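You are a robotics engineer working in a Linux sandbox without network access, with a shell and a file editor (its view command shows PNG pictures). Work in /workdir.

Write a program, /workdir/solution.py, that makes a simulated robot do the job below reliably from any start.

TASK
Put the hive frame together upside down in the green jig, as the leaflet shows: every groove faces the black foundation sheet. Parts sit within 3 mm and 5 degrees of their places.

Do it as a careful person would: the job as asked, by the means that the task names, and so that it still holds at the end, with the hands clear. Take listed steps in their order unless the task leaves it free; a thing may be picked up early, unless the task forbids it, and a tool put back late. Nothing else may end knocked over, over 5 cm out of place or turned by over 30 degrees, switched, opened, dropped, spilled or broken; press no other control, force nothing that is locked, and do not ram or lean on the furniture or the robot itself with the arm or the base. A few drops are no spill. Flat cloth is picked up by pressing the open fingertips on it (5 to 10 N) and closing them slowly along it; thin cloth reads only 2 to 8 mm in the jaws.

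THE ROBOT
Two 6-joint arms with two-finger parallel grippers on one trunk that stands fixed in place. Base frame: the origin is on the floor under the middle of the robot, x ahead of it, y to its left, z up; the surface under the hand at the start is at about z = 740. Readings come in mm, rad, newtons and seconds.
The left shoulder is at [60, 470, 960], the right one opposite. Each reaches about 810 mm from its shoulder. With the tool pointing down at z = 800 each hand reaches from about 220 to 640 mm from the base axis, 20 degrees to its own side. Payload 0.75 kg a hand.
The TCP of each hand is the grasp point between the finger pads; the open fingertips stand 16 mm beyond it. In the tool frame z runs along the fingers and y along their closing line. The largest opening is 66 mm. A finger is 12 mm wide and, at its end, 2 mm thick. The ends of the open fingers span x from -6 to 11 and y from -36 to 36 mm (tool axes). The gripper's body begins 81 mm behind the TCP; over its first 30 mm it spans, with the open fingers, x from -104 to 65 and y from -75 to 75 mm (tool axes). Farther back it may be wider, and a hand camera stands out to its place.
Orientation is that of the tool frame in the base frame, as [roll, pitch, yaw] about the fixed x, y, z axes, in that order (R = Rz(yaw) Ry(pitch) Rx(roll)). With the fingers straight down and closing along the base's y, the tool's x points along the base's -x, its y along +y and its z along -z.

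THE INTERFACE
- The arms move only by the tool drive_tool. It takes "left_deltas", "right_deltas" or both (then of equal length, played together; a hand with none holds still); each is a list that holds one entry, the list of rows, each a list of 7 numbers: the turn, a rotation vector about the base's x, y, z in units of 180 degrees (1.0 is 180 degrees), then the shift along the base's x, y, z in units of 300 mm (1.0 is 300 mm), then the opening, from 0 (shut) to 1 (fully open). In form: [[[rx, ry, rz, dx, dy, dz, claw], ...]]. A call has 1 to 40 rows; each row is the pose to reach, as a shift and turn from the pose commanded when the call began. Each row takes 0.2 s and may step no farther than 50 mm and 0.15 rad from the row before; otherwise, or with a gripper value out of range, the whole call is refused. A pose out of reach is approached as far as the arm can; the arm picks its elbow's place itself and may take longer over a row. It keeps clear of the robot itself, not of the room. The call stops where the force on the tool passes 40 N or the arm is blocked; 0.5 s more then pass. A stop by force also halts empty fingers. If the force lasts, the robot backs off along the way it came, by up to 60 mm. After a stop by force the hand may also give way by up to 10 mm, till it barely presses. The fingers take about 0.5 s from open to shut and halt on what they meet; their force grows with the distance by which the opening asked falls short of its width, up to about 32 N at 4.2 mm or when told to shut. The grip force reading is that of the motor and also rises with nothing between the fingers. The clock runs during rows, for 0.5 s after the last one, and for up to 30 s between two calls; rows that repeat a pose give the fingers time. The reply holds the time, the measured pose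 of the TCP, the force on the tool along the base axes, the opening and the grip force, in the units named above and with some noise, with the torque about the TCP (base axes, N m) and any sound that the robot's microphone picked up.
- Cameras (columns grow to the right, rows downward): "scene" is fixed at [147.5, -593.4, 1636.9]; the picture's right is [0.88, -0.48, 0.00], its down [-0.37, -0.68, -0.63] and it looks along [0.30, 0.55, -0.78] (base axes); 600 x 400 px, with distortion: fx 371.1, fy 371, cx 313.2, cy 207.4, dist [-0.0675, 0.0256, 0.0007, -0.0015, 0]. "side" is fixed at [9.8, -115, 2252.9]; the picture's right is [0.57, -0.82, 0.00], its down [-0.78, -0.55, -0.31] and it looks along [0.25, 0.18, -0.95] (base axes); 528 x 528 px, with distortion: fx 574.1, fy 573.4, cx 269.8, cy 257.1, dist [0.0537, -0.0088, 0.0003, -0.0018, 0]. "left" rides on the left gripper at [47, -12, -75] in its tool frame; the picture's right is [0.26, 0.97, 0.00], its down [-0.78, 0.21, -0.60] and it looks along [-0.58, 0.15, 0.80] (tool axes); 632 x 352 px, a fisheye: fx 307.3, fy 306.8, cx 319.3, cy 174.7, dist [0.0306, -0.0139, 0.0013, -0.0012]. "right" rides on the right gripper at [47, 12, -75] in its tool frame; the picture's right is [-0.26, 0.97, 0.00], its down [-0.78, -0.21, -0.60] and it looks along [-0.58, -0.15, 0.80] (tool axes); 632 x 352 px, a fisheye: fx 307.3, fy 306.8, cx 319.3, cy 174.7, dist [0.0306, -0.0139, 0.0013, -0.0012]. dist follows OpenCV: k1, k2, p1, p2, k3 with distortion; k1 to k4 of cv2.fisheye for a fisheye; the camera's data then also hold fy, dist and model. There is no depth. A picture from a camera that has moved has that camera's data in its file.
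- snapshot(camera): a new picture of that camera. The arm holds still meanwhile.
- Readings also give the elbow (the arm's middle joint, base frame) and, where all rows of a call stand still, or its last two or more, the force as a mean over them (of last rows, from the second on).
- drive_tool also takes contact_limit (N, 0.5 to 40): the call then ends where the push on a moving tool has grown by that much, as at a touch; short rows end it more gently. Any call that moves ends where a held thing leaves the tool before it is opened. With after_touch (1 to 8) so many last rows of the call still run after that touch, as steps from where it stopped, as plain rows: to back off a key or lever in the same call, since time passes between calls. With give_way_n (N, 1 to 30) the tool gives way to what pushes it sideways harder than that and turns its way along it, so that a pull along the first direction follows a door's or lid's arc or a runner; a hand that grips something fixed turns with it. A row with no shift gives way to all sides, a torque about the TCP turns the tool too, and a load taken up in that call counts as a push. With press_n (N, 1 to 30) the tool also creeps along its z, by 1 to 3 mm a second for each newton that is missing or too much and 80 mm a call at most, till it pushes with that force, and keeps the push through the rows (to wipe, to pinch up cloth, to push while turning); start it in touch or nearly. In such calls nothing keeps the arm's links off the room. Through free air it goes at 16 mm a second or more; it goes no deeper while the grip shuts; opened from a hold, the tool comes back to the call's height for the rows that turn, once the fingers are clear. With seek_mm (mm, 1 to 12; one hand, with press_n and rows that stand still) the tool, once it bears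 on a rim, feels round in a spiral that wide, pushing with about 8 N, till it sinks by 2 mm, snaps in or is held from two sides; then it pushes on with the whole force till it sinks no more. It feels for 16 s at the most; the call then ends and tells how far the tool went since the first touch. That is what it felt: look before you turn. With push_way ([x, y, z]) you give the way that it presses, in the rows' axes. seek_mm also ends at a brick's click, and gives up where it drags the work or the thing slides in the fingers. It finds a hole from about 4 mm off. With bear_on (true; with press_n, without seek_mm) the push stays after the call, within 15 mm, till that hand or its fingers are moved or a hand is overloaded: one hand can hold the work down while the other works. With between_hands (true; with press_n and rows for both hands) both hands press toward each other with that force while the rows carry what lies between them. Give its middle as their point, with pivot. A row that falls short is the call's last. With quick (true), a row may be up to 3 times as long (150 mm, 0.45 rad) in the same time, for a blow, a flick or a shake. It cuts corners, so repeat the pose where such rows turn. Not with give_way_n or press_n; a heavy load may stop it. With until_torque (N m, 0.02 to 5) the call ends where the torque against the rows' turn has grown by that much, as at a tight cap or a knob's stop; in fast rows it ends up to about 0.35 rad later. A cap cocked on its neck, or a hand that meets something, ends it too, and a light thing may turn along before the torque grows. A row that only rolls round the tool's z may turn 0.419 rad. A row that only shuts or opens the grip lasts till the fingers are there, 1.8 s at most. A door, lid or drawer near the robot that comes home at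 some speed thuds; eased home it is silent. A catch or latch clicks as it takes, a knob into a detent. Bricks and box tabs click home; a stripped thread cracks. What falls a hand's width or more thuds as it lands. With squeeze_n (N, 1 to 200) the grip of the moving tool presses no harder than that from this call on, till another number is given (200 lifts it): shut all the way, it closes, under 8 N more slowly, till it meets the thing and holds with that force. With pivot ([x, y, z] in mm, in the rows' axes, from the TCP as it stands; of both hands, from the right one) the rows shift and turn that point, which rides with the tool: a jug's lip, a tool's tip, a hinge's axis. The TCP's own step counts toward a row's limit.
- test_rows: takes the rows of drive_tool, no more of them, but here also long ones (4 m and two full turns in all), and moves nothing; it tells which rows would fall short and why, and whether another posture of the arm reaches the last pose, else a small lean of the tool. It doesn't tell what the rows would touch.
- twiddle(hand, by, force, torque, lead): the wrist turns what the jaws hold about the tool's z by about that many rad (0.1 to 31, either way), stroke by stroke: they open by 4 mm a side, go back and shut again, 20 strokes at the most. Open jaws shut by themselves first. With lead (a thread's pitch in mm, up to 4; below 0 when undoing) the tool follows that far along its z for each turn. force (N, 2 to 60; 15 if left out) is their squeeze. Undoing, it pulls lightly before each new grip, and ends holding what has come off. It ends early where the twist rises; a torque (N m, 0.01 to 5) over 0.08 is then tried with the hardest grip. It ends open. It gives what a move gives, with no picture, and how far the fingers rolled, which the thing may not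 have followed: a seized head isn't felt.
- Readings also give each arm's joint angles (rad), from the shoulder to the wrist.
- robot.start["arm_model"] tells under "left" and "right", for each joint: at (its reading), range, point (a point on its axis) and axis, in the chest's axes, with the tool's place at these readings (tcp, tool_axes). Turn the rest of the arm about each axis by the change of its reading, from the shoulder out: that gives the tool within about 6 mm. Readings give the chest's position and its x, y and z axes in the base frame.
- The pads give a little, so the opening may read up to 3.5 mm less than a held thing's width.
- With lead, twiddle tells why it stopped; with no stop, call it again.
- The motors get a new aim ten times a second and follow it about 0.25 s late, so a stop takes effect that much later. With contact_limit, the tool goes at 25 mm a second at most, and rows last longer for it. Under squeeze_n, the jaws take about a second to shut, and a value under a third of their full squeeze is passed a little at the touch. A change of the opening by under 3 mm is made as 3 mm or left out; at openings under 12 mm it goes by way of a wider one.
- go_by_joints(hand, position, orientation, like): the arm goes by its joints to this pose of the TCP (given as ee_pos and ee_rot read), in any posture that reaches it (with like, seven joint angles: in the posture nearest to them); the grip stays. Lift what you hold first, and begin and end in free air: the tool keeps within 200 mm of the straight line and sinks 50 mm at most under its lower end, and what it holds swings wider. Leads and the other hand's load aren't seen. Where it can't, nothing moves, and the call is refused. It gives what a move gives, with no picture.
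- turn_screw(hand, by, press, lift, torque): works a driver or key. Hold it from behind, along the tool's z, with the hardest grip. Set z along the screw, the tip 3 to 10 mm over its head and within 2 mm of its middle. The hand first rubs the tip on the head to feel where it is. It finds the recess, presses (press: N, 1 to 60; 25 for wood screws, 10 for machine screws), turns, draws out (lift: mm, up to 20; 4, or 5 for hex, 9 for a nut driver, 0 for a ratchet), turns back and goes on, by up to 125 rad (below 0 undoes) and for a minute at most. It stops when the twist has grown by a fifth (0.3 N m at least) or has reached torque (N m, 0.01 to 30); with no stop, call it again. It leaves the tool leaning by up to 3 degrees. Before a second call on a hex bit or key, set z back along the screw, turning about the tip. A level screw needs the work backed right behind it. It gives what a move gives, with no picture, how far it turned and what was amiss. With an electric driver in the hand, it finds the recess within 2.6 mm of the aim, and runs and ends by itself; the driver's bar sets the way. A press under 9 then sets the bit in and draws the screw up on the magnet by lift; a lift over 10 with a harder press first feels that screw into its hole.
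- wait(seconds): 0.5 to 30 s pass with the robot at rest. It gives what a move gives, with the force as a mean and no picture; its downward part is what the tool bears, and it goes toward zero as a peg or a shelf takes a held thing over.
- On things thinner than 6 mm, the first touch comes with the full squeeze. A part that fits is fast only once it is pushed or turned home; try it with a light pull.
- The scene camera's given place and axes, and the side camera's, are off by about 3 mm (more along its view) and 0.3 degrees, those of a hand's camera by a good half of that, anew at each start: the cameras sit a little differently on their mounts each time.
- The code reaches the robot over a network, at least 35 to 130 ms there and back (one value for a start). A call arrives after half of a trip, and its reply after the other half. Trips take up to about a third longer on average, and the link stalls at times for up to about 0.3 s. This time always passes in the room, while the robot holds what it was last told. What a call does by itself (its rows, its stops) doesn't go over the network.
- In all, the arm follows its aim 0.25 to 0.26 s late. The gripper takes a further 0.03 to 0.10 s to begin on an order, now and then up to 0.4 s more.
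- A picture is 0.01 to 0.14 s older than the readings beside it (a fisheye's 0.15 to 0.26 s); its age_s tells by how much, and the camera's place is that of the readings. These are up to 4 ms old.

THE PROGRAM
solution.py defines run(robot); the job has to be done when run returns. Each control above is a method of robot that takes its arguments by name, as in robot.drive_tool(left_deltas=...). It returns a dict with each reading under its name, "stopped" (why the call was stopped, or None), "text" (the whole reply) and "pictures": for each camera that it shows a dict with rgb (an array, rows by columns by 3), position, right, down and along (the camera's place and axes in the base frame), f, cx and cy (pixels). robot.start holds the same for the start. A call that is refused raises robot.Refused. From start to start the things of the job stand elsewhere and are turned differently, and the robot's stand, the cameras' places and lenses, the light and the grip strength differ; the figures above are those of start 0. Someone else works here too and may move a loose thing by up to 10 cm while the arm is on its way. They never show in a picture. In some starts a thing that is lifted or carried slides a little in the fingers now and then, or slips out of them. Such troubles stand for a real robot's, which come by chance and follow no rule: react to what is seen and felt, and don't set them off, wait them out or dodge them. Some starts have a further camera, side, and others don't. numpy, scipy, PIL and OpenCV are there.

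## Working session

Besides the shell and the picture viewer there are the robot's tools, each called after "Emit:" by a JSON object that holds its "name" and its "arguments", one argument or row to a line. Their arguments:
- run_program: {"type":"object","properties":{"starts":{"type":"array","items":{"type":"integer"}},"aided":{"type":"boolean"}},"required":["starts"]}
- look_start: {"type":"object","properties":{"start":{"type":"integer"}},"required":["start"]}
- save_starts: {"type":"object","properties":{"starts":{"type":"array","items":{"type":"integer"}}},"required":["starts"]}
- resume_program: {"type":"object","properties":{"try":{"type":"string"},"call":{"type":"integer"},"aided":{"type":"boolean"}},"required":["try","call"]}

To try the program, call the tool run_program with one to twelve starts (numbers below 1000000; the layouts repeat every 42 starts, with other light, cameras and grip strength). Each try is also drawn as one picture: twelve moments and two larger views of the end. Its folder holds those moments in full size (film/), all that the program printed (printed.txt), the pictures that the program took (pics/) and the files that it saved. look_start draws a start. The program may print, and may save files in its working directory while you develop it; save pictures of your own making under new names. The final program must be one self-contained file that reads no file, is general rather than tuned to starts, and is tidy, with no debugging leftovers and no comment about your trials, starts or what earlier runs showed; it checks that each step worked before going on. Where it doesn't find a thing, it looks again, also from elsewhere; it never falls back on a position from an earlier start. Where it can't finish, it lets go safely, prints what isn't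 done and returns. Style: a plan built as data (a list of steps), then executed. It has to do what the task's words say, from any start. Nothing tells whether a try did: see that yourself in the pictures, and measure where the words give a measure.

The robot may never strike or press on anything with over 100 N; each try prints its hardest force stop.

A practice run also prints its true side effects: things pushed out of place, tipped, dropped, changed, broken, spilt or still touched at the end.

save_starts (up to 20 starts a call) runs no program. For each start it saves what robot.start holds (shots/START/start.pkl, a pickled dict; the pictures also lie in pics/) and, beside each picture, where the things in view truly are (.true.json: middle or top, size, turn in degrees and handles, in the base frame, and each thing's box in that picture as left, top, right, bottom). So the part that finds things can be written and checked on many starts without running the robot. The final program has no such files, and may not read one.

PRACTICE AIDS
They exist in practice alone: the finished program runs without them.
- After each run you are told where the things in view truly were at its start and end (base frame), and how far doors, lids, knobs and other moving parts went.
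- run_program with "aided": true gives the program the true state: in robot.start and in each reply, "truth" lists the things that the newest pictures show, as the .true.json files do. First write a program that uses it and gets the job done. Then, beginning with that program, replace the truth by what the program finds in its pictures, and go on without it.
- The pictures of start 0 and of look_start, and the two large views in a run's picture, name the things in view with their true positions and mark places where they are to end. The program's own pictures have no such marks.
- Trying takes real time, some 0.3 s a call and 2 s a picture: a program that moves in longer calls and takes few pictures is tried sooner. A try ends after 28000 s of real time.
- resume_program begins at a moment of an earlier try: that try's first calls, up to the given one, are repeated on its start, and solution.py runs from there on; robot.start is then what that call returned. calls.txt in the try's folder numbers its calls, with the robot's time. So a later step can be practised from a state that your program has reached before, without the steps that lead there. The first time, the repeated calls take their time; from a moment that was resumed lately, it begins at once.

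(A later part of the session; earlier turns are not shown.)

```bash
cd /workdir; cat src/a_geometry.py src/b_shapes.py
```

```text
"""Put a hive frame together upside down in its jig.

Models of the jig and the parts are fitted to the edges in the hand cameras' pictures. One Kalman filter keeps the
places of all things together with the errors of both arms. Grasps, hand-overs, views and paths are searched for
in that model, and the free hand watches each part go in. Lengths are in mm, angles in rad.
"""
import copy
import itertools
from collections import namedtuple
from operator import itemgetter

import cv2
import numpy as np
from scipy.ndimage import map_coordinates
from scipy.sparse.csgraph import dijkstra
from scipy.spatial import ConvexHull
from scipy.spatial.transform import Rotation

TABLE_Z = 740.0
UP = np.array([0.0, 0.0, 1.0])
X, Y, Z = range(3)
first = itemgetter(0)


class Setback(Exception):
    """A move did not work out; the step starts afresh from what the cameras show."""


# ---------------------------------------------------------------------------------------------------------------------
# Poses: 4 x 4 matrices, singly or in stacks. A twist is a rotation vector followed by a shift.

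def norm(v):
    return np.linalg.norm(v, axis=-1)


def unit(v):
    return v / (norm(v)[..., None] + 1e-12)


def shrunk(v, by):
    return unit(v) * max(norm(v) - by, 0)


def about(axis, angle):
    i, j = (axis + 1) % 3, (axis + 2) % 3
    R = np.zeros(np.shape(angle) + (3, 3))
    R[..., axis, axis] = 1
    R[..., i, i] = R[..., j, j] = np.cos(angle)
    R[..., j, i] = np.sin(angle)
    R[..., i, j] = -np.sin(angle)
    return R


def pose(p=(0, 0, 0), R=np.eye(3)):
    T = np.zeros(np.broadcast_shapes(np.shape(p)[:-1], np.shape(R)[:-2]) + (4, 4))
    T[..., :3, :3], T[..., :3, 3], T[..., 3, 3] = R, p, 1
    return T


def lift(height):
    return pose(np.multiply.outer(height, UP))


def inv(T):
    R = np.swapaxes(T[..., :3, :3], -1, -2)
    return pose(-(R @ T[..., :3, 3:])[..., 0], R)


def apply(T, points):
    return np.asarray(points, float) @ np.swapaxes(T[..., :3, :3], -1, -2) + T[..., None, :3, 3]


def twist(x):
    return pose(x[..., 3:], Rotation.from_rotvec(np.array(x[..., :3])).as_matrix())


def untwist(T):
    return np.concatenate([Rotation.from_matrix(T[..., :3, :3]).as_rotvec(), T[..., :3, 3]], -1)


def adjoint(T):
    R = T[:3, :3]
    return np.block([[R, np.zeros((3, 3))], [np.cross(T[:3, 3], R.T).T, R]])


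def frame_along(z, x):
    """Axes whose z runs along the given z and whose x leans toward the given x."""
    z = unit(np.asarray(z, float))
    y = unit(np.cross(z, x))
    return np.stack([np.cross(y, z), y, np.broadcast_to(z, y.shape)], -1)


def spread(turn, shift, at=np.eye(4)):
    """Covariance of a body's twist, from deviations along the axes of a frame given in the body."""
    A = adjoint(at)
    return A @ np.diag(np.r_[np.ones(3) * turn, np.ones(3) * shift] ** 2) @ A.T


def point_jacobian(points):
    """How points of a body move with its twist."""
    turn = np.cross(np.eye(3), points[:, None]).transpose(0, 2, 1)
    return np.concatenate([turn, np.broadcast_to(np.eye(3), turn.shape)], -1)


# ---------------------------------------------------------------------------------------------------------------------
# The arms

HANDS = ("left", "right")
OTHER = {"left": "right", "right": "left"}
SIGN = {"left": -1, "right": 1}
UPPER_ARM, FOREARM, HAND_LENGTH, FULL_OPENING = np.array([59.5, 0, 300]), 300.0, 199.7, 66.0
STRAIGHT_ELBOW = np.arctan2(UPPER_ARM[X], UPPER_ARM[Z])
JOINT_LOW = np.array([-1.0, -1.2, STRAIGHT_ELBOW + 0.24, -2.9, 0.2, -2.9])
JOINT_HIGH = np.array([2.2, 1.17, 2.7, 2.9, 1.95, 2.9])


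def shoulder(hand):
    return np.array([60.0, -470.0 * SIGN[hand], 960.0])


def forward(hand, q):
    """The tool's pose at the joint angles q."""
    s = SIGN[hand]
    upper = about(Z, s * q[..., 0]) @ about(Y, q[..., 1])
    fore = upper @ about(Y, q[..., 2])
    R = fore @ about(Z, s * q[..., 3]) @ about(Y, q[..., 4]) @ about(Z, s * q[..., 5])
    return pose(shoulder(hand) + upper @ UPPER_ARM + fore[..., Z] * FOREARM + R[..., Z] * HAND_LENGTH, R)


def inverse(hand, T):
    """The joint angles, elbow up and wrist bent forward, that come nearest to the tool pose T."""
    s, upper = SIGN[hand], norm(UPPER_ARM)
    wrist = T[..., :3, 3] - HAND_LENGTH * T[..., :3, Z] - shoulder(hand)
    bend = np.arccos(np.clip((norm(wrist) ** 2 - upper ** 2 - FOREARM ** 2) / (2 * upper * FOREARM), -1, 1))
    swing = np.arctan2(wrist[..., Y], wrist[..., X])
    lean = (np.arctan2(norm(wrist[..., :2]), wrist[..., Z]) - STRAIGHT_ELBOW
            - np.arctan2(FOREARM * np.sin(bend), upper + FOREARM * np.cos(bend)))
    M = about(Y, -(lean + bend + STRAIGHT_ELBOW)) @ about(Z, -swing) @ T[..., :3, :3]
    return np.stack([s * swing, lean, bend + STRAIGHT_ELBOW, s * np.arctan2(M[..., 1, 2], M[..., 0, 2]),
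                     np.arccos(np.clip(M[..., 2, 2], -1, 1)), s * np.arctan2(M[..., 2, 1], -M[..., 2, 0])], -1)


def strain(q):
    """A cost for postures near the joints' limits, infinite beyond them."""
    room = np.minimum(q - JOINT_LOW, JOINT_HIGH - q)
    cost = (np.clip(1 - room / [0.3, 0.15, 0.55, 0.3, 0.35, 0.3], 0, 1) ** 2 * [1, 1, 1.5, 1, 1, 1]).sum(-1)
    return np.where(room.min(-1) > 0, cost, np.inf)


def jacobian(hand, q):
    return untwist(inv(forward(hand, q)) @ forward(hand, q + 1e-5 * np.eye(6))).T * 1e5


def gravity_lever(hand, q):
    """The lever of the hand's weight on each joint, in forearm lengths."""
    heights = (forward(hand, q[..., None, :] + 1e-4 * np.eye(7, 6)) @ [0, 0, -100, 1])[..., Z]
    return (heights[..., 6:] - heights[..., :6]) * 1e4 / FOREARM


# ---------------------------------------------------------------------------------------------------------------------
# Balls (x, y, z, radius) stand in for the arms when clearances and lines of sight are worked out.

BODY_BALLS = np.array(
    [(0, y, -89, 19) for y in (-60, -40, 40, 60)] + [(x, y, -90, 20) for x in (-21, 21) for y in (-25, 0, 25)]
    + [(50, y, -82, 18) for y in (-12, 12)] + [(-50, 0, -110, 18), (0, 0, -125, 36), (0, 0, -160, 44)]
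    + [(x, y, z, 22) for x, z in ((-92, -106), (-98, -122), (-78, -120)) for y in (-6, 6)], float)


def finger_balls(opening):
    balls = []
    for z in (15, 10, 4, -3, -11, -20, -30, -41, -52, -64):
        taper = min(1.0, (17 - z) / 60)
        r = 1.5 + 10 * taper
        across = np.linspace(-3 - 21 * taper + r, 9 + 19 * taper - r, 3)
        balls += [(x, side * (opening / 2 + r), z, r) for x in across for side in (1, -1)]
    return np.array(balls)


def gripper_balls(opening):
    return np.vstack([finger_balls(opening), BODY_BALLS])


def moved(T, balls):
    centres = apply(T, balls[:, :3])
    return np.concatenate([centres, np.broadcast_to(balls[:, 3:], centres.shape[:-1] + (1,))], -1)


def arm_balls(hand, q, on_tool):
    """The given balls on the tool, and those of the arm's links, at the joint angles q."""
    T = forward(hand, q)
    wrist = T[..., :3, 3] - HAND_LENGTH * T[..., :3, Z]
    elbow = shoulder(hand) + about(Z, SIGN[hand] * q[..., 0]) @ about(Y, q[..., 1]) @ UPPER_ARM
    centres = np.stack([wrist + (elbow - wrist) * t for t in np.linspace(0, 1, 6)]
                       + [elbow + (shoulder(hand) - elbow) * t for t in (0.2, 0.4)], -2)
    links = np.concatenate([centres, np.full(centres.shape[:-1] + (1,), 52.0)], -1)
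    return np.concatenate([moved(T, on_tool), links], -2)


def box_distance(points, boxes):
    beyond = np.maximum(boxes[..., 0, :] - points, points - boxes[..., 1, :])
    return norm(np.maximum(beyond, 0)) + np.minimum(beyond.max(-1), 0)


def gaps(balls, solids):
    """Each ball's distance from a list of (pose, boxes), up to 40 mm."""
    gap = np.full(balls.shape[:-1], 40.0)
    for T, boxes in solids:
        local, r = (balls[..., :3] - T[:3, 3]) @ T[:3, :3], balls[..., 3]
        near = box_distance(local, np.array([boxes[:, 0].min(0), boxes[:, 1].max(0)])) - r < gap
        gap[near] = np.minimum(gap[near], box_distance(local[near][:, None], boxes).min(1) - r[near])
    return gap


def ball_gaps(balls, others):
    """Each ball's distance from the nearest of the others."""
    a, b = balls[..., :3], np.swapaxes(others[..., :3], -1, -2)
    square = (a * a).sum(-1)[..., None] + (b * b).sum(-2)[..., None, :] - 2 * a @ b
    return (np.sqrt(np.maximum(square, 0)) - others[..., None, :, 3]).min(-1) - balls[..., 3]


def behind_balls(points, balls, margin=2.5):
    """Which points are hidden by the balls from an eye at the origin."""
    centres = balls[..., :3]
    along = unit(points) @ np.swapaxes(centres, -1, -2)
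    inside = ((balls[..., 3] + margin) ** 2 - (centres * centres).sum(-1))[..., None, :] + along ** 2
    return ((inside > 0) & (along > 0) & (along - np.sqrt(np.maximum(inside, 0)) < norm(points)[..., None])).any(-1)


def behind_boxes(eyes, points, solids, spare=22.0):
    """Which points are hidden from which eyes by boxes that lie farther than `spare` in front of the point."""
    hidden = np.zeros((len(eyes), len(points)), bool)
    for T, boxes in solids:
        origin = apply(inv(T), eyes)[:, None]
        way = apply(inv(T), points) - origin + 1e-9
        for low, high in boxes:
            a, b = (low - origin) / way, (high - origin) / way
            enter, leave = np.minimum(a, b).max(-1), np.maximum(a, b).min(-1)
            hidden |= (enter < leave) & (leave > 0) & (enter < 1 - spare / norm(way))
    return hidden


# ---------------------------------------------------------------------------------------------------------------------
# The things, each a union of convex pieces

GREEN, BROWN, PALE, DARK, WHITE, PALE_ON_WHITE = range(6)


class Shape:
    """A solid with points along its edges, for fitting to pictures, and boxes, for clearances."""

    def __init__(self, pieces, one_box=False, spacing=2.5):
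        self.colours = np.array([colour for colour, _ in pieces])
        boxes = np.array([[corners.min(0), corners.max(0)] for _, corners in pieces])
        self.low, self.high = boxes[:, 0].min(0), boxes[:, 1].max(0)
        self.middle = (self.low + self.high) / 2
        self.boxes = np.array([[self.low, self.high]]) if one_box else boxes
        faces, points, tangents = [], [], []
        for _, corners in pieces:
            planes = ConvexHull(corners).equations
            planes = planes[np.unique(np.round(planes, 4) + 0.0, axis=0, return_index=True)[1]]
            faces.append(planes)
            on = np.abs(corners @ planes[:, :3].T + planes[:, 3]) < 1e-4
            for i, j in itertools.combinations(range(len(corners)), 2):
                if (on[i] & on[j]).sum() >= 2:
                    edge = corners[j] - corners[i]
                    count = max(1, round(norm(edge) / spacing))
                    points += [corners[i] + edge * (k + 0.5) / count for k in range(count)]
                    tangents += [unit(edge)] * count
        most = max(map(len, faces))
        self.planes = np.array([np.vstack([planes] + [planes[:1]] * (most - len(planes))) for planes in faces])
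        self.points, self.tangents = self._true_edges(np.array(points), np.array(tangents))

    def _true_edges(self, points, tangents):
        """Leave out the seams where pieces meet in a flat face or inside the solid."""
        angles = (np.arange(36) + 0.37) * np.pi / 18
        circle = 0.12 * np.stack([np.cos(angles), np.sin(angles)])
        ring = points[:, None] + (frame_along(tangents, [0.31, 0.57, 0.76])[..., :2] @ circle).transpose(0, 2, 1)
        filled = np.zeros(ring.shape[:2], bool)
        for planes in self.planes:
            filled |= (ring @ planes[:, :3].T + planes[:, 3]).max(-1) < 0
        keep = np.flatnonzero((filled.sum(1) < 36) & (np.abs(filled.sum(1) - 18) > 1))
        keep = keep[np.sort(np.unique(np.round(points[keep] * 2) + 0.0, axis=0, return_index=True)[1])]
        return points[keep], tangents[keep]

    def cast(self, origins, rays):
        """The distance along each ray to the solid, and the colour and normal of the face that it meets."""
        depth, colour, normal = np.full(len(rays), np.inf), np.full(len(rays), -1), np.zeros((len(rays), 3))
        origins, rays = np.broadcast_to(origins, rays.shape), rays + 1e-9
        a, b = (self.low - origins) / rays, (self.high - origins) / rays
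        near = np.flatnonzero(np.maximum(a, b).min(1) > np.maximum(np.minimum(a, b).max(1), 0))
        planes, shape = self.planes.reshape(-1, 4), (len(near),) + self.planes.shape[:2]
        slope = (rays[near] @ planes[:, :3].T).reshape(shape)
        cross = -(origins[near] @ planes[:, :3].T + planes[:, 3]).reshape(shape) / slope
        entries = np.where(slope < 0, cross, -np.inf)
        enter = entries.max(2)
        enter[(enter > np.where(slope < 0, np.inf, cross).min(2)) | (enter < 0)] = np.inf
        row, piece = np.arange(len(near)), enter.argmin(1)
        depth[near], colour[near] = enter[row, piece], self.colours[piece]
        normal[near] = self.planes[piece, entries[row, piece].argmax(1), :3]
        return depth, colour, normal

    def is_edge_on(self, T):
        """Whether little of the solid faces an eye in whose frame it has the pose T."""
        areas = 1 / (self.high - self.low)
        return np.abs(unit(inv(T)[:3, 3] - self.middle)) @ areas < 0.22 * areas.max()

    def grid(self, spacing):
        axes = [np.linspace(a, b, int(np.ceil((b - a) / spacing)) + 1) for a, b in zip(self.low, self.high)]
        return np.array(list(itertools.product(*axes)))


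def cast(scene, rays, origins=np.zeros((1, 3))):
    """The first of a list of (shape, pose) that each ray meets: distance, colour, normal and its index."""
    depth, normal = np.full(len(rays), np.inf), np.zeros((len(rays), 3))
    colour, index = np.full(len(rays), -1), np.full(len(rays), -1)
    for k, (shape, T) in enumerate(scene):
        d, c, n = shape.cast(apply(inv(T), origins), rays @ T[:3, :3])
        hit = d < depth
        depth[hit], colour[hit], normal[hit], index[hit] = d[hit], c[hit], n[hit] @ T[:3, :3].T, k
    return depth, colour, normal, index


def box(xs, ys, zs):
    return np.array(list(itertools.product(xs, ys, zs)), float)


def prism(xz, ys):
    return np.array([(x, y, z) for x, z in xz for y in ys], float)


def mirrored(corners, *axes):
    copies = [corners]
    for axis in axes:
        copies += [c * (1 - 2 * np.eye(3)[axis]) for c in copies]
    return copies


def painted(colour, pieces):
    return [(colour, corners) for corners in pieces]


PLATE_HEIGHT, POST_HEIGHT, SLOT_X = 14.0, 53.5, 97.8
LUG_HEIGHT, NOTCH_Z, END_HEIGHT, SHEET_Z = 9.5, 149.5, 159.0, 12.5


def jig_shape():
    """Origin in the middle of the plate's top, x along it."""
    pieces = [(GREEN, box((-150, 150), (-50, 50), (-PLATE_HEIGHT, 0)))]
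    for back, front, tip in ((80.25, 92.25, 89.4), (115.3, 103.4, 106.2)):
        post = np.vstack([box((back, front), (14.6, 27.8), (0,)), box((back, tip), (16.1, 27.8), (POST_HEIGHT,)),
                          [(front, 14.6, 47), (front, 27.8, 47), (back, 14.6, 47)]])
        pieces += painted(BROWN, mirrored(post, X, Y))
    stop = prism([(121.3, 0), (132.8, 0), (132.8, 13.7), (123.4, 13.7), (121.3, 8)], (-14.5, 14.5))
    return Shape(pieces + painted(BROWN, mirrored(stop, X)))


def top_bar_shape():
    """Lying as in the jig, the groove on top."""
    pieces = [box((-92.5, 92.5), (-13.5, 13.5), (0, SHEET_Z))]
    pieces += mirrored(box((-92.5, 92.5), (2.6, 13.5), (SHEET_Z, 18.7)), Y)
    pieces += mirrored(box((92.5, 103.4), (-10.6, 10.6), (0, LUG_HEIGHT)), X)
    pieces += mirrored(box((103.4, 120.65), (-13.5, 13.5), (0, LUG_HEIGHT)), X)
    return Shape(painted(PALE, pieces), one_box=True)


def bottom_bar_shape():
    """Lying as in the jig, the groove underneath."""
    pieces = [box((-92.2, 92.2), (-12.6, 12.6), (4.7, 9.5))] + mirrored(box((-92.2, 92.2), (2.8, 12.6), (0, 4.7)), Y)
    pieces += mirrored(box((92.2, 103.1), (-9.4, 9.4), (4.7, 9.5)), X)
    pieces += mirrored(box((92.2, 103.1), (2.8, 9.4), (0, 4.7)), X, Y)
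    return Shape(painted(PALE, pieces), one_box=True)


def end_bar_shape():
    """Standing on its fork, x across its width, the groove on the -y face."""
    faces = (-4.8, 4.8)
    outlines = [[(13.2, 0), (17.5, 0), (17.5, LUG_HEIGHT), (11.3, LUG_HEIGHT), (11.3, 3.5)],
                [(2.1, LUG_HEIGHT), (17.5, LUG_HEIGHT), (17.5, 58.3), (14.2, 66), (2.1, 66)],
                [(2.1, 66), (14.2, 66), (14.2, NOTCH_Z), (5.4, NOTCH_Z), (2.1, 143.3)],
                [(9.9, NOTCH_Z), (14.2, NOTCH_Z), (14.2, END_HEIGHT), (11.6, END_HEIGHT), (9.9, 155.5)]]
    pieces = [half for outline in outlines for half in mirrored(prism(outline, faces), X)]
    return Shape(painted(PALE, pieces + [box((-5.4, 5.4), (-1.7, 4.8), (LUG_HEIGHT, NOTCH_Z))]), one_box=True)


def sheet_shape():
    """Standing on a long edge, along x."""
    half = [(91.6, 0), (95.5, 3.9), (95.5, 137.1), (91.6, 141)]
    return Shape([(DARK, prism(half + [(-x, z) for x, z in half], (-1.5, 1.5)))])


def rest_shape():
    rails = mirrored(box((67.5, 76), (-48.6, 48.6), (8.7, 20)), X)
    return Shape(painted(BROWN, [box((-90, 90), (-55, 55), (0, 8.7))] + rails))


def rack_shape():
    pieces = [box((-100, 100), (-60, 60), (0, 10))]
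    for side in (1, -1):
        pieces += mirrored(box((35, 65), (-30 + side * 5.2, -30 + side * 8.6), (10, 40)), X)
        pieces += mirrored(box((51.2, 62.2), (35 + side * 3, 35 + side * 9), (10, 41)), X)
    return Shape(painted(BROWN, pieces))


def leaflet_shape():
    """The leaning panel, from its foot up along z."""
    shape = Shape([(WHITE, box((-210, 210), (0, 4), (0, 304)))], spacing=8)
    shape.boxes = shape.boxes + [(-10, -6, 0), (10, 100, 10)]
    return shape


SHAPES = {"jig": jig_shape(), "leaflet": leaflet_shape(), "rest": rest_shape(), "rack": rack_shape(),
          "top bar": top_bar_shape(), "bottom bar": bottom_bar_shape(), "sheet": sheet_shape()}
END_BARS = ("end bar A", "end bar B")
SHAPES.update(dict.fromkeys(END_BARS, end_bar_shape()))

# Things that are looked for together, each with its pose over the table in the group's frame.
GROUPS = {
    "jig": {"jig": lift(PLATE_HEIGHT)},
    "leaflet": {"leaflet": pose(R=about(X, -0.51))},
    "rest": {"rest": pose(), "top bar": pose((0, -30, 20)), "bottom bar": pose((0, 30, 20))},
    "rack": {"rack": pose(), "end bar A": pose((-50, -30, 10)), "end bar B": pose((50, -30, 10)),
             "sheet": pose((0, 35, 10))},
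}

# The table, the robot's stand and trunk and the neighbouring work place; then the room that unseen things may take up.
FURNITURE = (np.eye(4), np.array([[(-2000, -2000, 0), (2000, 2000, TABLE_Z)], [(-900, -900, 0), (195, 900, 840)],
                                  [(-900, -220, 0), (50, 220, 1600)], [(0, -2000, 0), (2000, -585, 860)],
                                  [(0, -2000, 0), (2000, -495, 765)]], float))
UNSEEN = (np.eye(4), np.array([[(290, -700, 0), (2000, 600, 915)], [(640, -700, 0), (2000, 600, 1010)]], float))


def turned(shape, axis, angle=np.pi):
    """A turn of a part about its middle."""
    return pose(shape.middle) @ pose(R=about(axis, angle)) @ pose(-shape.middle)


def lying_poses(shape):
    """The ways in which a part may lie on the table, but for a half turn about its length."""
    length, width, thickness = np.argsort(shape.low - shape.high)
    size, axes = shape.high - shape.low, np.eye(3)
    return [lift(size[up] / 2) @ pose(R=frame_along(axes[up], axes[length]).T) @ pose(-shape.middle)
            for up in (thickness, width) if size[up] < 1.6 * size[thickness]]


FINGER_ROOM = 15.0
BAR_SKEWS = (0, -0.1, 0.1, -0.2, 0.2, -0.3, 0.3)
Grasps = namedtuple("Grasps", "tool width cost")
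Kind = namedtuple("Kind", "grasps symmetries tips gate caught drops rolls skews groove")
Groove = namedtuple("Groove", "along facing half_length")


def pick_out(rows, which):
    return type(rows)(*(column[which] for column in rows))


def grasp_set(shape, pinches, weight):
    """Tool poses on a part from (closing axis, width, contact points). Shallow and lopsided grips cost more."""
    sets = []
    for axis, width, contacts in pinches:
        sides = frame_along(np.eye(3)[axis], np.eye(3)[(axis + 1) % 3]) @ about(Z, np.arange(36) * np.pi / 18)
        turns = np.concatenate([sides @ about(X, np.pi / 2), sides @ about(X, -np.pi / 2)])
        opened = gripper_balls(width + FINGER_ROOM)
        for contact, (short, cost) in itertools.product(contacts, ((2, 0), (8, 0.15), (13, 0.8), (15, 1.8))):
            T = pose(contact, turns) @ lift(-short)
            gap = gaps(moved(T, opened), [(np.eye(4), shape.boxes)])
            T = T[(gap.min(1) > 2) & (gap[:, -len(BODY_BALLS):].min(1) > 10)]
            cost += weight * (norm(contact - shape.middle) / 60) ** 2
            sets.append((T, np.full(len(T), width), np.full(len(T), cost)))
    return Grasps(*map(np.concatenate, zip(*sets)))


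def part_kind(name, pinches, weight, symmetry_axes, **rest):
    symmetries = [np.eye(4)] + [turned(SHAPES[name], axis) for axis in symmetry_axes]
    return Kind(grasp_set(SHAPES[name], pinches, weight), symmetries, **rest)


# tips: the points that go in first. gate: the height over the seat at which they enter. caught: the height from which
# the part slides home by itself. drops, rolls: how high and how aslant it may be let go where the hand can't do better.
# skews: how aslant the fingers may take it.
KINDS = {
    "top bar": part_kind(
        "top bar", [(Y, 27.0, [(x, 0, 12) for x in range(-75, 76, 15)]),
                    (Z, 18.7, [(x, 0, 9.4) for x in range(-60, 61, 30)])], 0.8, [Z],
        tips=np.array([(-105, 0, 0), (105, 0, 0.0)]), gate=POST_HEIGHT, caught=40,
        drops=(0, 6, 12, 18, 26, 34), rolls=(0, -0.09, 0.09), skews=BAR_SKEWS, groove=Groove(X, UP, 80)),
    "bottom bar": part_kind(
        "bottom bar", [(Y, 25.2, [(x, 0, 5) for x in range(-75, 76, 15)]),
                       (Z, 9.5, [(x, 0, 4.8) for x in range(-60, 61, 30)])], 0.5, [Z],
        tips=np.array([(-98, 0, 0), (98, 0, 0.0)]), gate=END_HEIGHT - NOTCH_Z, caught=4.5,
        drops=(0,), rolls=(0, -0.05, 0.05), skews=BAR_SKEWS, groove=Groove(X, -UP, 80)),
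    "sheet": part_kind(
        "sheet", [(Y, 3.0, [(x, 0, z) for x in (-82, -66, -45, -22, 0, 22, 45, 66, 82) for z in (13, 128)]
                   + [(x, 0, z) for x in (-82, 82) for z in (30, 50, 70.5, 91, 111)])], 0.4, [X, Y, Z],
        tips=np.array([(-94, 0, 0), (94, 0, 0.0)]), gate=END_HEIGHT - SHEET_Z, caught=70,
        drops=(0, 12, 24, 36, 50), rolls=(0,), skews=(0, -0.08, 0.08), groove=None),
}
KINDS.update(dict.fromkeys(END_BARS, part_kind(
    END_BARS[0], [(Y, 9.6, [(0, 0, z) for z in range(26, 140, 16)]),
                  (X, 28.4, [(0, 0, z) for z in range(80, 141, 20)]), (X, 35.0, [(0, 0, 22), (0, 0, 42)])], 0.15, [],
    tips=np.array([(-12, 0, 0), (12, 0, 0.0)]), gate=POST_HEIGHT, caught=4.5,
    drops=(0,), rolls=(0,), skews=(0,), groove=Groove(Z, np.array([0, -1.0, 0]), 55))))
```

```bash
cd /workdir; cat src/c_vision.py
```

```text
# ---------------------------------------------------------------------------------------------------------------------
# Pictures

CLIPPED = 236


def sigmoid(x):
    return 1 / (1 + np.exp(-np.clip(x, -30, 30)))


def sample(image, uv):
    """The image's values at the pixel positions uv."""
    flat = uv.reshape(len(uv), -1, 2).astype(np.float32)
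    values = cv2.remap(image, flat[..., 0], flat[..., 1], cv2.INTER_LINEAR, borderMode=cv2.BORDER_REPLICATE)
    return values.reshape(uv.shape[:-1] + image.shape[2:])


class Lens:
    def __init__(self, data):
        self.size = np.array(data["rgb"].shape[1::-1])
        self.focal, self.centre = np.array([data["f"], data["fy"]]), np.array([data["cx"], data["cy"]])
        self.k, self.fisheye = np.array(data["dist"], float), data["model"] == "fisheye"

    def project(self, points):
        k = self.k
        if self.fisheye:
            r = norm(points[..., :2]) + 1e-9
            angle = np.minimum(np.arctan2(r, points[..., Z]), 1.5)
            flat = points[..., :2] * (angle * np.polyval(np.r_[k[3::-1], 1], angle ** 2) / r)[..., None]
        else:
            x, y = (np.clip(points[..., i] / np.maximum(points[..., Z], 1e-3), -1.5, 1.5) for i in (X, Y))
            r2 = x * x + y * y
            gain = 1 + r2 * (k[0] + r2 * (k[1] + r2 * k[4]))
            flat = np.stack([x * gain + 2 * k[2] * x * y + k[3] * (r2 + 2 * x * x),
                             y * gain + k[2] * (r2 + 2 * y * y) + 2 * k[3] * x * y], -1)
        return flat * self.focal + self.centre

    def rays(self, uv):
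        flat = (uv - self.centre) / self.focal
        if self.fisheye:
            angle = r = norm(flat) + 1e-9
            for _ in range(5):
                angle = r / np.polyval(np.r_[self.k[3::-1], 1], angle ** 2)
            return np.concatenate([flat * (np.sin(angle) / r)[..., None], np.cos(angle)[..., None]], -1)
        rays = np.concatenate([flat, np.ones(flat.shape[:-1] + (1,))], -1)
        for _ in range(8):
            rays[..., :2] += (uv - self.project(rays)) / self.focal
        return unit(rays)

    def shows(self, uv, border=4):
        return ((uv > border) & (uv < self.size - 1 - border)).all(-1)

    def pixels(self, step):
        return np.stack(np.meshgrid(*(np.arange(step // 2, n, step) for n in self.size)), -1)


def camera_pose(data):
    U, _, V = np.linalg.svd(np.array([data["right"], data["down"], data["along"]]).T)
    return pose(data["position"], U @ V)


class View:
    """A lens and the balls, in the camera's frame, that stand in its way."""

    def __init__(self, lens, balls):
        self.lens, self.balls = lens, balls

    def sees(self, points, scene=()):
        """Which points, given in the camera's frame, are in plain view."""
        seen = self.lens.shows(self.lens.project(points)) & (points[:, Z] > 5)
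        seen[seen] = ~behind_balls(points[seen], self.balls)
        seen[seen] = cast(scene, unit(points[seen]))[0] > norm(points[seen]) - 0.4
        return seen


class Picture(View):
    """An image with a map for each colour, judged against the grey of the table."""

    # In the shade, pale wood may look brown and brown wood dark; the dark sheet may shine brownish or plain grey.
    # In full light pale wood looks white, which is of no help in front of the leaflet.
    LOOKS_LIKE = np.float32([[1, 0, 0, 0, 0, 0], [0, 1, 0.45, 0.25, 0, 0.45], [0, 0, 1, 0, 0, 1], [0, 0.3, 0, 1, 0, 0],
                             [0, 0, 0, 0, 1, -0.42]])

    def __init__(self, data, camera, balls, grey=None):
        super().__init__(Lens(data), balls)
        self.smooth = cv2.GaussianBlur(data["rgb"].astype(np.float32), (0, 0), 0.65)
        red, green, blue = np.moveaxis(np.log(self.smooth + 6), -1, 0)
        tones = np.stack([red - green, green - blue, green], -1)
        self.grey = self._table_grey(tones, camera, grey)
        redder, yellower, lighter = np.moveaxis(tones - self.grey, -1, 0)
        clipped = sigmoid((self.smooth[..., 0] - CLIPPED) / 4)
        green = sigmoid((-redder - 0.17) / 0.04) * sigmoid((yellower - 0.1) / 0.05) * (1 - clipped)
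        brown = (np.maximum(sigmoid((redder - 0.4 * yellower - 0.09) / 0.02), clipped)
                 * sigmoid((yellower - 0.285) / 0.025) * sigmoid((lighter + 1.5) / 0.15))
        rest = (1 - green) * (1 - brown)
        pale = rest * np.maximum(sigmoid((yellower - 0.13) / 0.03) * sigmoid((lighter + 0.9 * yellower + 0.4) / 0.08),
                                 np.maximum(sigmoid((lighter - 0.42) / 0.05), clipped))
        dark = (rest - pale) * sigmoid((-lighter - 0.62) / 0.1)
        white = rest * np.maximum(sigmoid((lighter - 0.3) / 0.06), clipped) * sigmoid((0.22 - yellower) / 0.04)
        self.colours = np.stack([green, brown, pale, dark, white], -1).astype(np.float32)
        self.maps = np.maximum(self.colours @ self.LOOKS_LIKE, 0)
        self.maps[..., DARK] += 0.32 * (rest - pale - dark)

    def _table_grey(self, tones, camera, before):
        """The commonest dull tone among the pixels that look at the table."""
        uv = self.lens.pixels(5).reshape(-1, 2)
        rays = self.lens.rays(uv)
        down = rays @ camera[:3, :3].T
        depth = (TABLE_Z - camera[Z, 3]) / np.minimum(down[:, Z], -1e-3)
        x, y, _ = (camera[:3, 3] + down * depth[:, None]).T
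        uv = uv[(x > 220) & (x < 700) & (np.abs(y) < 520) & ~behind_balls(rays * depth[:, None], self.balls, 6)]
        colours = self.smooth[uv[:, 1], uv[:, 0]]
        tones = tones[uv[:, 1], uv[:, 0]][(colours.min(1) > 45) & (colours.max(1) < 235)]
        grey = np.array([0.04, 0.04, 4.8]) if before is None else before
        for radius in (0.2, 0.15, 0.1, 0.08, 0.06) if before is None else (0.06, 0.05):
            like = (norm(tones[:, :2] - grey[:2]) < radius) & ((before is None) | (np.abs(tones[:, 2] - grey[2]) < 0.4))
            if like.sum() > 150:
                grey = np.median(tones[like], 0)
        return grey


# ---------------------------------------------------------------------------------------------------------------------
# Fitting a shape to a picture. Poses are those of the thing in the camera's frame.

Outline = namedtuple("Outline", "points outward colour crease narrow length")
Fit = namedtuple("Fit", "pose information pull noise seen matched filled")
PALE_BLOOM = 0.3


def outline(view, shape, T, others):
    """The shape's edges in view, with their outward directions in the picture and the colours on either side."""
    lens, scene = view.lens, [(shape, T)] + others
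    seen = view.sees(apply(T, shape.points), scene)
    points = shape.points[seen]
    uv = lens.project(apply(T, points))
    along = lens.project(apply(T, points + shape.tangents[seen])) - uv
    outward = unit(along)[:, ::-1] * [1, -1]
    (_, colour_a, normal_a, thing_a), (_, colour_b, normal_b, thing_b) = (
        cast(scene, lens.rays(uv + side * outward)) for side in (-0.9, 0.9))
    swapped = thing_a != 0
    outward[swapped] *= -1
    deeper = cast(scene[:1], lens.rays(uv - 3.2 * outward))[2]
    narrow = (deeper * np.where(swapped[:, None], normal_b, normal_a)).sum(1) < 0.9
    crease = colour_a == colour_b
    keep = ((thing_a == 0) | (thing_b == 0)) & (norm(along) > 0.15) & ~(crease & ((normal_a * normal_b).sum(1) > 0.9))
    colour, against = np.where(swapped, [colour_b, colour_a], [colour_a, colour_b])
    colour[(colour == PALE) & (against == WHITE)] = PALE_ON_WHITE
    return pick_out(Outline(points, outward, colour, crease, narrow, np.minimum(norm(along), 1)), keep)


def too_few(edges):
    return edges.length[~edges.crease].sum() < 12


def edge_jacobian(lens, T, edges):
    """How far the edges move outward in the picture with the thing's twist."""
    seen = apply(T, edges.points)
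    by_point = np.stack([lens.project(seen + 0.01 * axis) - lens.project(seen) for axis in T[:3, :3].T], -1) * 100
    return np.einsum("ni,nij->nj", edges.outward, by_point @ point_jacobian(edges.points))


def edge_profiles(picture, edges, T, reach):
    """Across each edge point: offsets, how much each looks like that edge, the slope, and whether its colour lies inside."""
    steps = np.arange(-reach - 3, reach + 3.01, 0.5)
    line = picture.lens.project(apply(T, edges.points))[:, None] + steps[:, None] * edges.outward[:, None]
    beside = edges.outward[:, None, ::-1] * [1, -1]
    strips = [sample(picture.smooth, line + k * beside) for k in (-1, 0, 1)]
    profile = sum(strips) / 3
    slope = np.pad(norm(profile[:, 2:] - profile[:, :-2]), ((0, 0), (1, 1)))
    own = sample(picture.maps, line)[np.arange(len(line)), :, edges.colour]
    inner, outer = (own[:, :-12] + own[:, 2:-10]) / 2, (own[:, 10:-2] + own[:, 12:]) / 2
    possible = np.minimum(inner / 0.4, 1)
    likely = np.maximum(~edges.crease[:, None] * (inner - outer), 0.5 * possible)
    before, here, after = slope[:, 4:-8], slope[:, 6:-6], slope[:, 8:-4]
    peak = (here >= slope[:, 5:-7]) & (here > slope[:, 7:-5]) & (here > 4)
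    parallel = here ** 2 / (here ** 2 + norm(strips[2] - strips[0])[:, 6:-6] ** 2 + 1e-6)
    offsets = steps[6:-6] + np.clip(0.5 * (before - after) / np.minimum(before - 2 * here + after, -1e-3), -0.5, 0.5)
    offsets -= PALE_BLOOM * (~edges.crease & (edges.colour == PALE))[:, None]
    return offsets, peak * likely * parallel * here / (here + 10), possible[:, 2 * reach]


def find_edges(picture, edges, T, reach):
    """For each edge point: the offset to the picture's edge, the trust in it, and whether its colour lies inside."""
    offsets, scores, inside = edge_profiles(picture, edges, T, reach)
    scores = scores * np.exp(-0.5 * (offsets / reach) ** 2)
    best = np.arange(len(scores)), scores.argmax(1)
    return offsets[best], np.where(scores[best] > 0.13, scores[best], 0), inside


def climb(score, mean, scatter, to_pixels, finest, rng):
    """The point, in standard deviations, that best weighs a score against its own size, by ever narrower sampling."""
    for _ in range(7):
        width = np.sqrt(((to_pixels @ scatter) ** 2).sum(1).mean())
        if width < finest:
            break
        tries = mean + np.vstack([np.zeros(6), rng.normal(size=(500, 6)) @ scatter.T])
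        best = tries[np.argsort((tries ** 2).sum(1) / 2 - score(tries, width))[:24]]
        mean = best[:8].mean(0)
        scatter = np.linalg.cholesky(1.3 * np.cov(best.T) + 0.04 * scatter @ scatter.T)
    return mean


def fit_by_colour(picture, edges, guess, root, rng):
    """Where the outline best has the thing's colour inside and not outside."""
    rim = pick_out(edges, rng.permutation(np.flatnonzero(~edges.crease))[:160])

    def score(tries, width):
        blur = float(np.clip(0.35 * width, 1, 8))
        maps = cv2.GaussianBlur(picture.maps, (0, 0), blur)
        uv = picture.lens.project(apply(guess @ twist(tries @ root.T), rim.points))
        contrast = sample(maps, uv - (1.5 + blur) * rim.outward) - sample(maps, uv + (1.5 + blur) * rim.outward)
        return 60 * (contrast[:, np.arange(len(rim.colour)), rim.colour] * picture.lens.shows(uv)).mean(1)

    return climb(score, np.zeros(6), 1.4 * np.eye(6), edge_jacobian(picture.lens, guess, rim) @ root, 2.0, rng)


def fit_by_edges(picture, edges, guess, root, start, rng):
    """Where, within a few pixels of the start, most of the thing's edges lie on edges of the picture."""
    edges = pick_out(edges, rng.permutation(len(edges.points))[:320])
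    T = guess @ twist(root @ start)
    offsets, scores, _ = edge_profiles(picture, edges, T, 8)
    scores *= (edges.length * np.where(edges.narrow & ~edges.crease, 0.5, 1))[:, None]
    to_pixels = edge_jacobian(picture.lens, T, edges) @ root
    shifts = np.arange(-10, 10.01, 0.5)

    def score(tries, width):
        table = (scores[..., None] * np.exp(-0.5 * ((offsets[..., None] - shifts) / max(0.6, 0.4 * width)) ** 2)).max(1)
        index = np.clip(np.round(2 * (tries - start) @ to_pixels.T + 20), 0, 40).astype(int)
        return 100 * table[np.arange(len(table)), index].sum(1) / edges.length.sum()

    scatter = np.linalg.inv(np.eye(6) / 1.5 ** 2 + to_pixels.T @ to_pixels / len(to_pixels) / 1.6 ** 2)
    return climb(score, start, np.linalg.cholesky(scatter), to_pixels, 0.45, rng)


def edge_information(lens, T, edges, weight, offset):
    """What offsets of the edges tell about the twist, given that the whole outline may look a bit wide or narrow."""
    J = np.column_stack([edge_jacobian(lens, T, edges), ~edges.crease, offset])
    sums = J.T @ (J * (weight * edges.length * np.where(edges.narrow, 0.4, 1))[:, None])
    sums -= np.outer(sums[6], sums[6]) / (sums[6, 6] + 1 / 0.3 ** 2)
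    return sums[:6, :6], sums[:6, 7]


def fit_noise(T, edges):
    """The part of a fit's error that more edge points don't average out."""
    centre = edges.points.mean(0)
    sight = centre - inv(T)[:3, 3]
    return spread(0.003, 0.1 + norm(sight) * np.array([0.0006, 0.0006, 0.004]),
                  pose(centre, frame_along(sight, [0.31, 0.57, 0.76])))


def fit_shape(picture, shape, guess, covariance, others, rng):
    """Fit the shape near the guessed pose. None if too little of it is in view."""
    covariance = covariance + spread(1e-4, 0.02)
    root, prior = np.linalg.cholesky(covariance), np.linalg.inv(covariance)
    edges = outline(picture, shape, guess, others)
    if too_few(edges):
        return None
    start = fit_by_colour(picture, edges, guess, root, rng)
    if start.any():
        edges = outline(picture, shape, guess @ twist(root @ start), others)
        if too_few(edges):
            return None
    T = guess @ twist(root @ fit_by_edges(picture, edges, guess, root, start, rng))
    for reach in (3, 3, 2, 2, 2):
        offset, trust, inside = find_edges(picture, edges, T, reach)
        weight = trust / (1 + (4 * offset / reach) ** 2) ** 2 * (2 / reach) ** 2
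        information, pull = edge_information(picture.lens, T, edges, weight, offset)
        step = np.linalg.solve(information + prior, pull - prior @ untwist(inv(guess) @ T))
        T, pull = T @ twist(step), pull - information @ step
    offset, trust, inside = find_edges(picture, edges, T, 3)
    matched = (trust > 0) & (offset < 1.2) & (offset > np.where(edges.narrow, -3.5, -1.2))
    beside = picture.lens.project(apply(T, edges.points))[:, None] + edges.outward[:, None] * [[-2], [2]]
    rim = edges.length * ~edges.crease * (sample(picture.smooth, beside).min((1, 2)) < CLIPPED)
    if rim.sum() < 10:
        return None
    return Fit(T, information, pull, fit_noise(T, edges), rim.sum(), matched @ rim / rim.sum(), inside @ rim / rim.sum())


def surprise(fit, guess, covariance):
    """The squared distance, in standard deviations, between a fit and the guess."""
    H = fit.information
    pull = fit.pull - H @ untwist(inv(fit.pose) @ guess)
    return pull @ np.linalg.pinv(H + H @ (covariance + fit.noise) @ H, 1e-12, hermitian=True) @ pull


def groove_evidence(picture, shape, groove, T, others):
    """Above zero if the picture shows the groove on the face where the pose T has it, below if on the other."""
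    along = np.eye(3)[groove.along]
    across = np.cross(along, groove.facing)
    for side in (1, -1):
        face = side * groove.facing
        line = shape.middle + face * (shape.high - shape.middle + 0.1) + np.outer(
            np.linspace(-groove.half_length, groove.half_length, 30), along)
        line, normal, sideways = apply(T, line), T[:3, :3] @ face, T[:3, :3] @ across
        strips = line[:, None] + np.outer([-7, -1.5, 0, 1.5, 7], sideways)
        uv = picture.lens.project(strips)
        seen = picture.sees(strips.reshape(-1, 3), others).reshape(-1, 5).all(1)
        seen &= (unit(line) @ normal < -0.3) & (norm(uv[:, 0] - uv[:, 4]) > 10)
        if seen.sum() >= 6:
            blue = sample(picture.smooth, uv[seen])[..., 2]
            contrast = np.median(np.log((blue[:, [0, 4]].min(1) + 6) / (blue[:, 1:4].min(1) + 6)))
            plain = -0.4 if np.median(blue) > CLIPPED else -0.8
            return side * np.interp(contrast, (-0.15, -0.08, 0.04, 0.1, 0.2), (0, plain, plain, 0, 1))
    return 0.0


def colour_marks(members):
    """Sets of (points, colour, weight) where a group of (shape, pose) shows a colour or, weighted below zero, doesn't."""
    marks, flat = [], []
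    for shape, T in members:
        grid, size = shape.grid(12) - shape.middle, shape.high - shape.low
        if np.ptp(apply(T, grid)[:, Z]) < 100:
            flat.append((shape, T))
            continue
        rim = grid[(np.abs(grid) > size / 2 - 1)[:, size > 20].any(1)]
        marks += [(apply(T, rim * (1 + side * (size > 20) / size) + shape.middle), shape.colours[0], weight)
                  for side, weight in ((-20, 0.6), (28, -0.5))]
    if flat:
        corners = np.vstack([apply(T, shape.grid(1e3)) for shape, T in flat])
        low, high = corners.min(0) - 15, corners.max(0) + 15
        step = max(5.0, np.sqrt((high - low)[:2].prod() / 900))
        above = box(np.arange(low[X], high[X], step), np.arange(low[Y], high[Y], step), (500,))
        depth, colour, _, _ = cast(flat, np.tile(-UP, (len(above), 1)), above)
        level = min(20.0, corners[:, Z].max()) * 0.7
        for c in set(colour) - {-1}:
            marks += [(above[colour == c] - np.outer(depth[colour == c], UP), c, 1.0),
                      (above[colour != c] * [1, 1, 0] + level * UP, c, -1.0)]
    return marks


class Evidence:
    """The colours that (picture, camera) views show at points over the table, but for what the known things explain."""

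    CELL = 5.0

    def __init__(self, views, known, centre=(575, 0), reach=(375, 640)):
        self.xs, self.ys = (np.arange(c - r, c + r, self.CELL) for c, r in zip(centre, reach))
        self.layers, self.views = {}, []
        for picture, camera in views:
            uv = picture.lens.pixels(4)
            rays = picture.lens.rays(uv.reshape(-1, 2))
            explained = cast([(shape, inv(camera) @ T) for shape, T in known], rays)[1]
            masks = [~behind_balls(rays * 2000, picture.balls)] + [~np.isin(explained, (c, WHITE)) for c in range(5)]
            masks = np.column_stack(masks).reshape(*uv.shape[:2], 6).astype(np.float32)
            masks = cv2.resize(cv2.erode(masks, np.ones((2, 2))), tuple(picture.lens.size))
            self.views.append((picture.lens, inv(camera), masks[..., 0].copy(), picture.colours * masks[..., 1:]))

    def layer(self, z):
        if z not in self.layers:
            points, total, seen_by = box(self.xs, self.ys, (TABLE_Z + z,)), 0, 0.3
            for lens, to_camera, free, maps in self.views:
                local = apply(to_camera, points).reshape(len(self.xs), len(self.ys), 3)
                uv = lens.project(local)
                seen = (lens.shows(uv) * (local[..., Z] > 5) * sample(free, uv))[..., None]
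                total, seen_by = total + seen * sample(maps, uv), seen_by + seen
            self.layers[z] = (total / seen_by).astype(np.float32)
        return self.layers[z]

    def find_standing(self, members, yaws):
        """The place on the table that best fits a group of (shape, pose), after its score of up to 1."""
        marks, rows, columns = colour_marks(members), len(self.xs), len(self.ys)
        size = int(max(norm(points[:, :2]).max() for points, _, _ in marks) / self.CELL) + 2
        scores = np.zeros((len(yaws), rows, columns), np.float32)
        for points, c, weight in marks:
            points = points[np.linspace(0, len(points) - 1, min(len(points), 110)).astype(int)]
            heights = np.where(points[:, Z] < 30, np.round(points[:, Z] / 10) * 10, np.round(points[:, Z] / 20) * 20)
            padded = {z: np.pad(self.layer(z)[..., c], size) * np.float32(weight / len(points)) for z in set(heights)}
            for score, yaw in zip(scores, yaws):
                cells = np.round((points @ about(Z, yaw).T)[:, :2] / self.CELL).astype(int) + size
                for (i, j), z in zip(cells, heights):
                    score += padded[z][i:i + rows, j:j + columns]
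        k, i, j = np.unravel_index(scores.argmax(), scores.shape)
        return (scores.max() / sum(max(weight, 0) for _, _, weight in marks),
                pose((self.xs[i], self.ys[j], TABLE_Z), about(Z, yaws[k])))

    def find_fallen(self, shape, rng):
        """Poses of any kind that fit a part by its colour, the best first. Low ones near the middle are preferred."""
        heights, corner = np.arange(0, 220, self.CELL), np.array([self.xs[0], self.ys[0], TABLE_Z])
        volume = np.stack([self.layer(z)[..., shape.colours[0]] for z in heights], -1)
        centre = np.array([self.xs.mean(), self.ys.mean()])
        size, grid = shape.high - shape.low, shape.grid(14) - shape.middle
        inner = np.unique(grid * (size > size.min()), axis=0) * (1 - 10 / size)
        sides = size < size.max() if np.median(size) < 100 else size > size.min()
        outer = np.vstack([(inner + np.eye(3)[axis] * (side * (size[axis] / 2 + 9) - inner))[::len(inner) // 12]
                           for axis in np.flatnonzero(sides) for side in (1, -1)])

        def score(T):
            inside, outside = (map_coordinates(volume, (apply(T, points) - corner).T / self.CELL, order=1).mean(0)
                               for points in (inner, outer))
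            aloft = apply(T, shape.grid(1e3) - shape.middle)[..., Z].min(1) - TABLE_Z
            return inside - 0.8 * outside - np.maximum(0.003 * aloft, -0.02 * aloft) - 0.0004 * norm(T[:, :2, 3] - centre)

        for _ in range(4):
            chances = volume.ravel().astype(float) ** 4 + 1e-12
            seeds = np.unravel_index(rng.choice(volume.size, 30000, p=chances / chances.sum()), volume.shape)
            T = pose(corner + self.CELL * np.column_stack(seeds), Rotation.random(30000, random_state=rng).as_matrix())
            for keep, shift in zip((300, 150, 60, 40, 20, 10, 5, 5), (20, 16, 12, 8, 6, 4, 2, 1)):
                best = T[np.argsort(-score(T))[:keep]]
                steps = rng.normal(size=(4000, 6)) * shift * [0.012, 0.012, 0.012, 1, 1, 1] * (rng.random((4000, 6)) < 0.5)
                T = np.vstack([best, best[rng.integers(keep, size=4000)] @ twist(steps)])
            T = T[score(T).argmax()]
            yield T @ pose(-shape.middle)
            for i, j, _ in np.round((apply(T, inner) - corner) / self.CELL).astype(int):
                volume[max(i - 3, 0):i + 4, max(j - 3, 0):j + 4] = 0


def ways_round(shape, T):
    """The poses that a search by colour can't tell from T, each with the covariance of a fit near it."""
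    length, width, thickness = np.argsort(shape.low - shape.high)
    if (shape.high - shape.low)[width] > 100:
        return [(T, spread(0.06, 5, pose(shape.middle)))]
    covariance = spread(np.where(np.arange(3) == length, 0.22, 0.04), 5, pose(shape.middle))
    return [(T @ turned(shape, length, roll) @ turned(shape, thickness, end_over_end), covariance)
            for roll in np.arange(8) * np.pi / 4 for end_over_end in (0, np.pi)]


def merit(views, shape, guess, covariance, known, rng):
    """How well, up to 1, a shape near the guessed pose fits the edges in the views; and its pose in the best of them."""
    fits = [(camera, fit_shape(picture, shape, inv(camera) @ guess, covariance,
                               [(other, inv(camera) @ T) for other, T in known], rng)) for picture, camera in views]
    fits = [(fit.seen * fit.matched * fit.filled, fit.seen, camera @ fit.pose) for camera, fit in fits if fit]
    fitting, seen, poses = zip((0, 30, guess), *fits)
    return sum(fitting) / sum(seen), poses[np.argmax(fitting)]


def best_way_round(views, shape, T, known, rng):
    """The merit and the pose of the way round, near T, in which a part best fits the views."""
    return max((merit(views, shape, *way, known, rng) for way in ways_round(shape, T)), key=first)
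```

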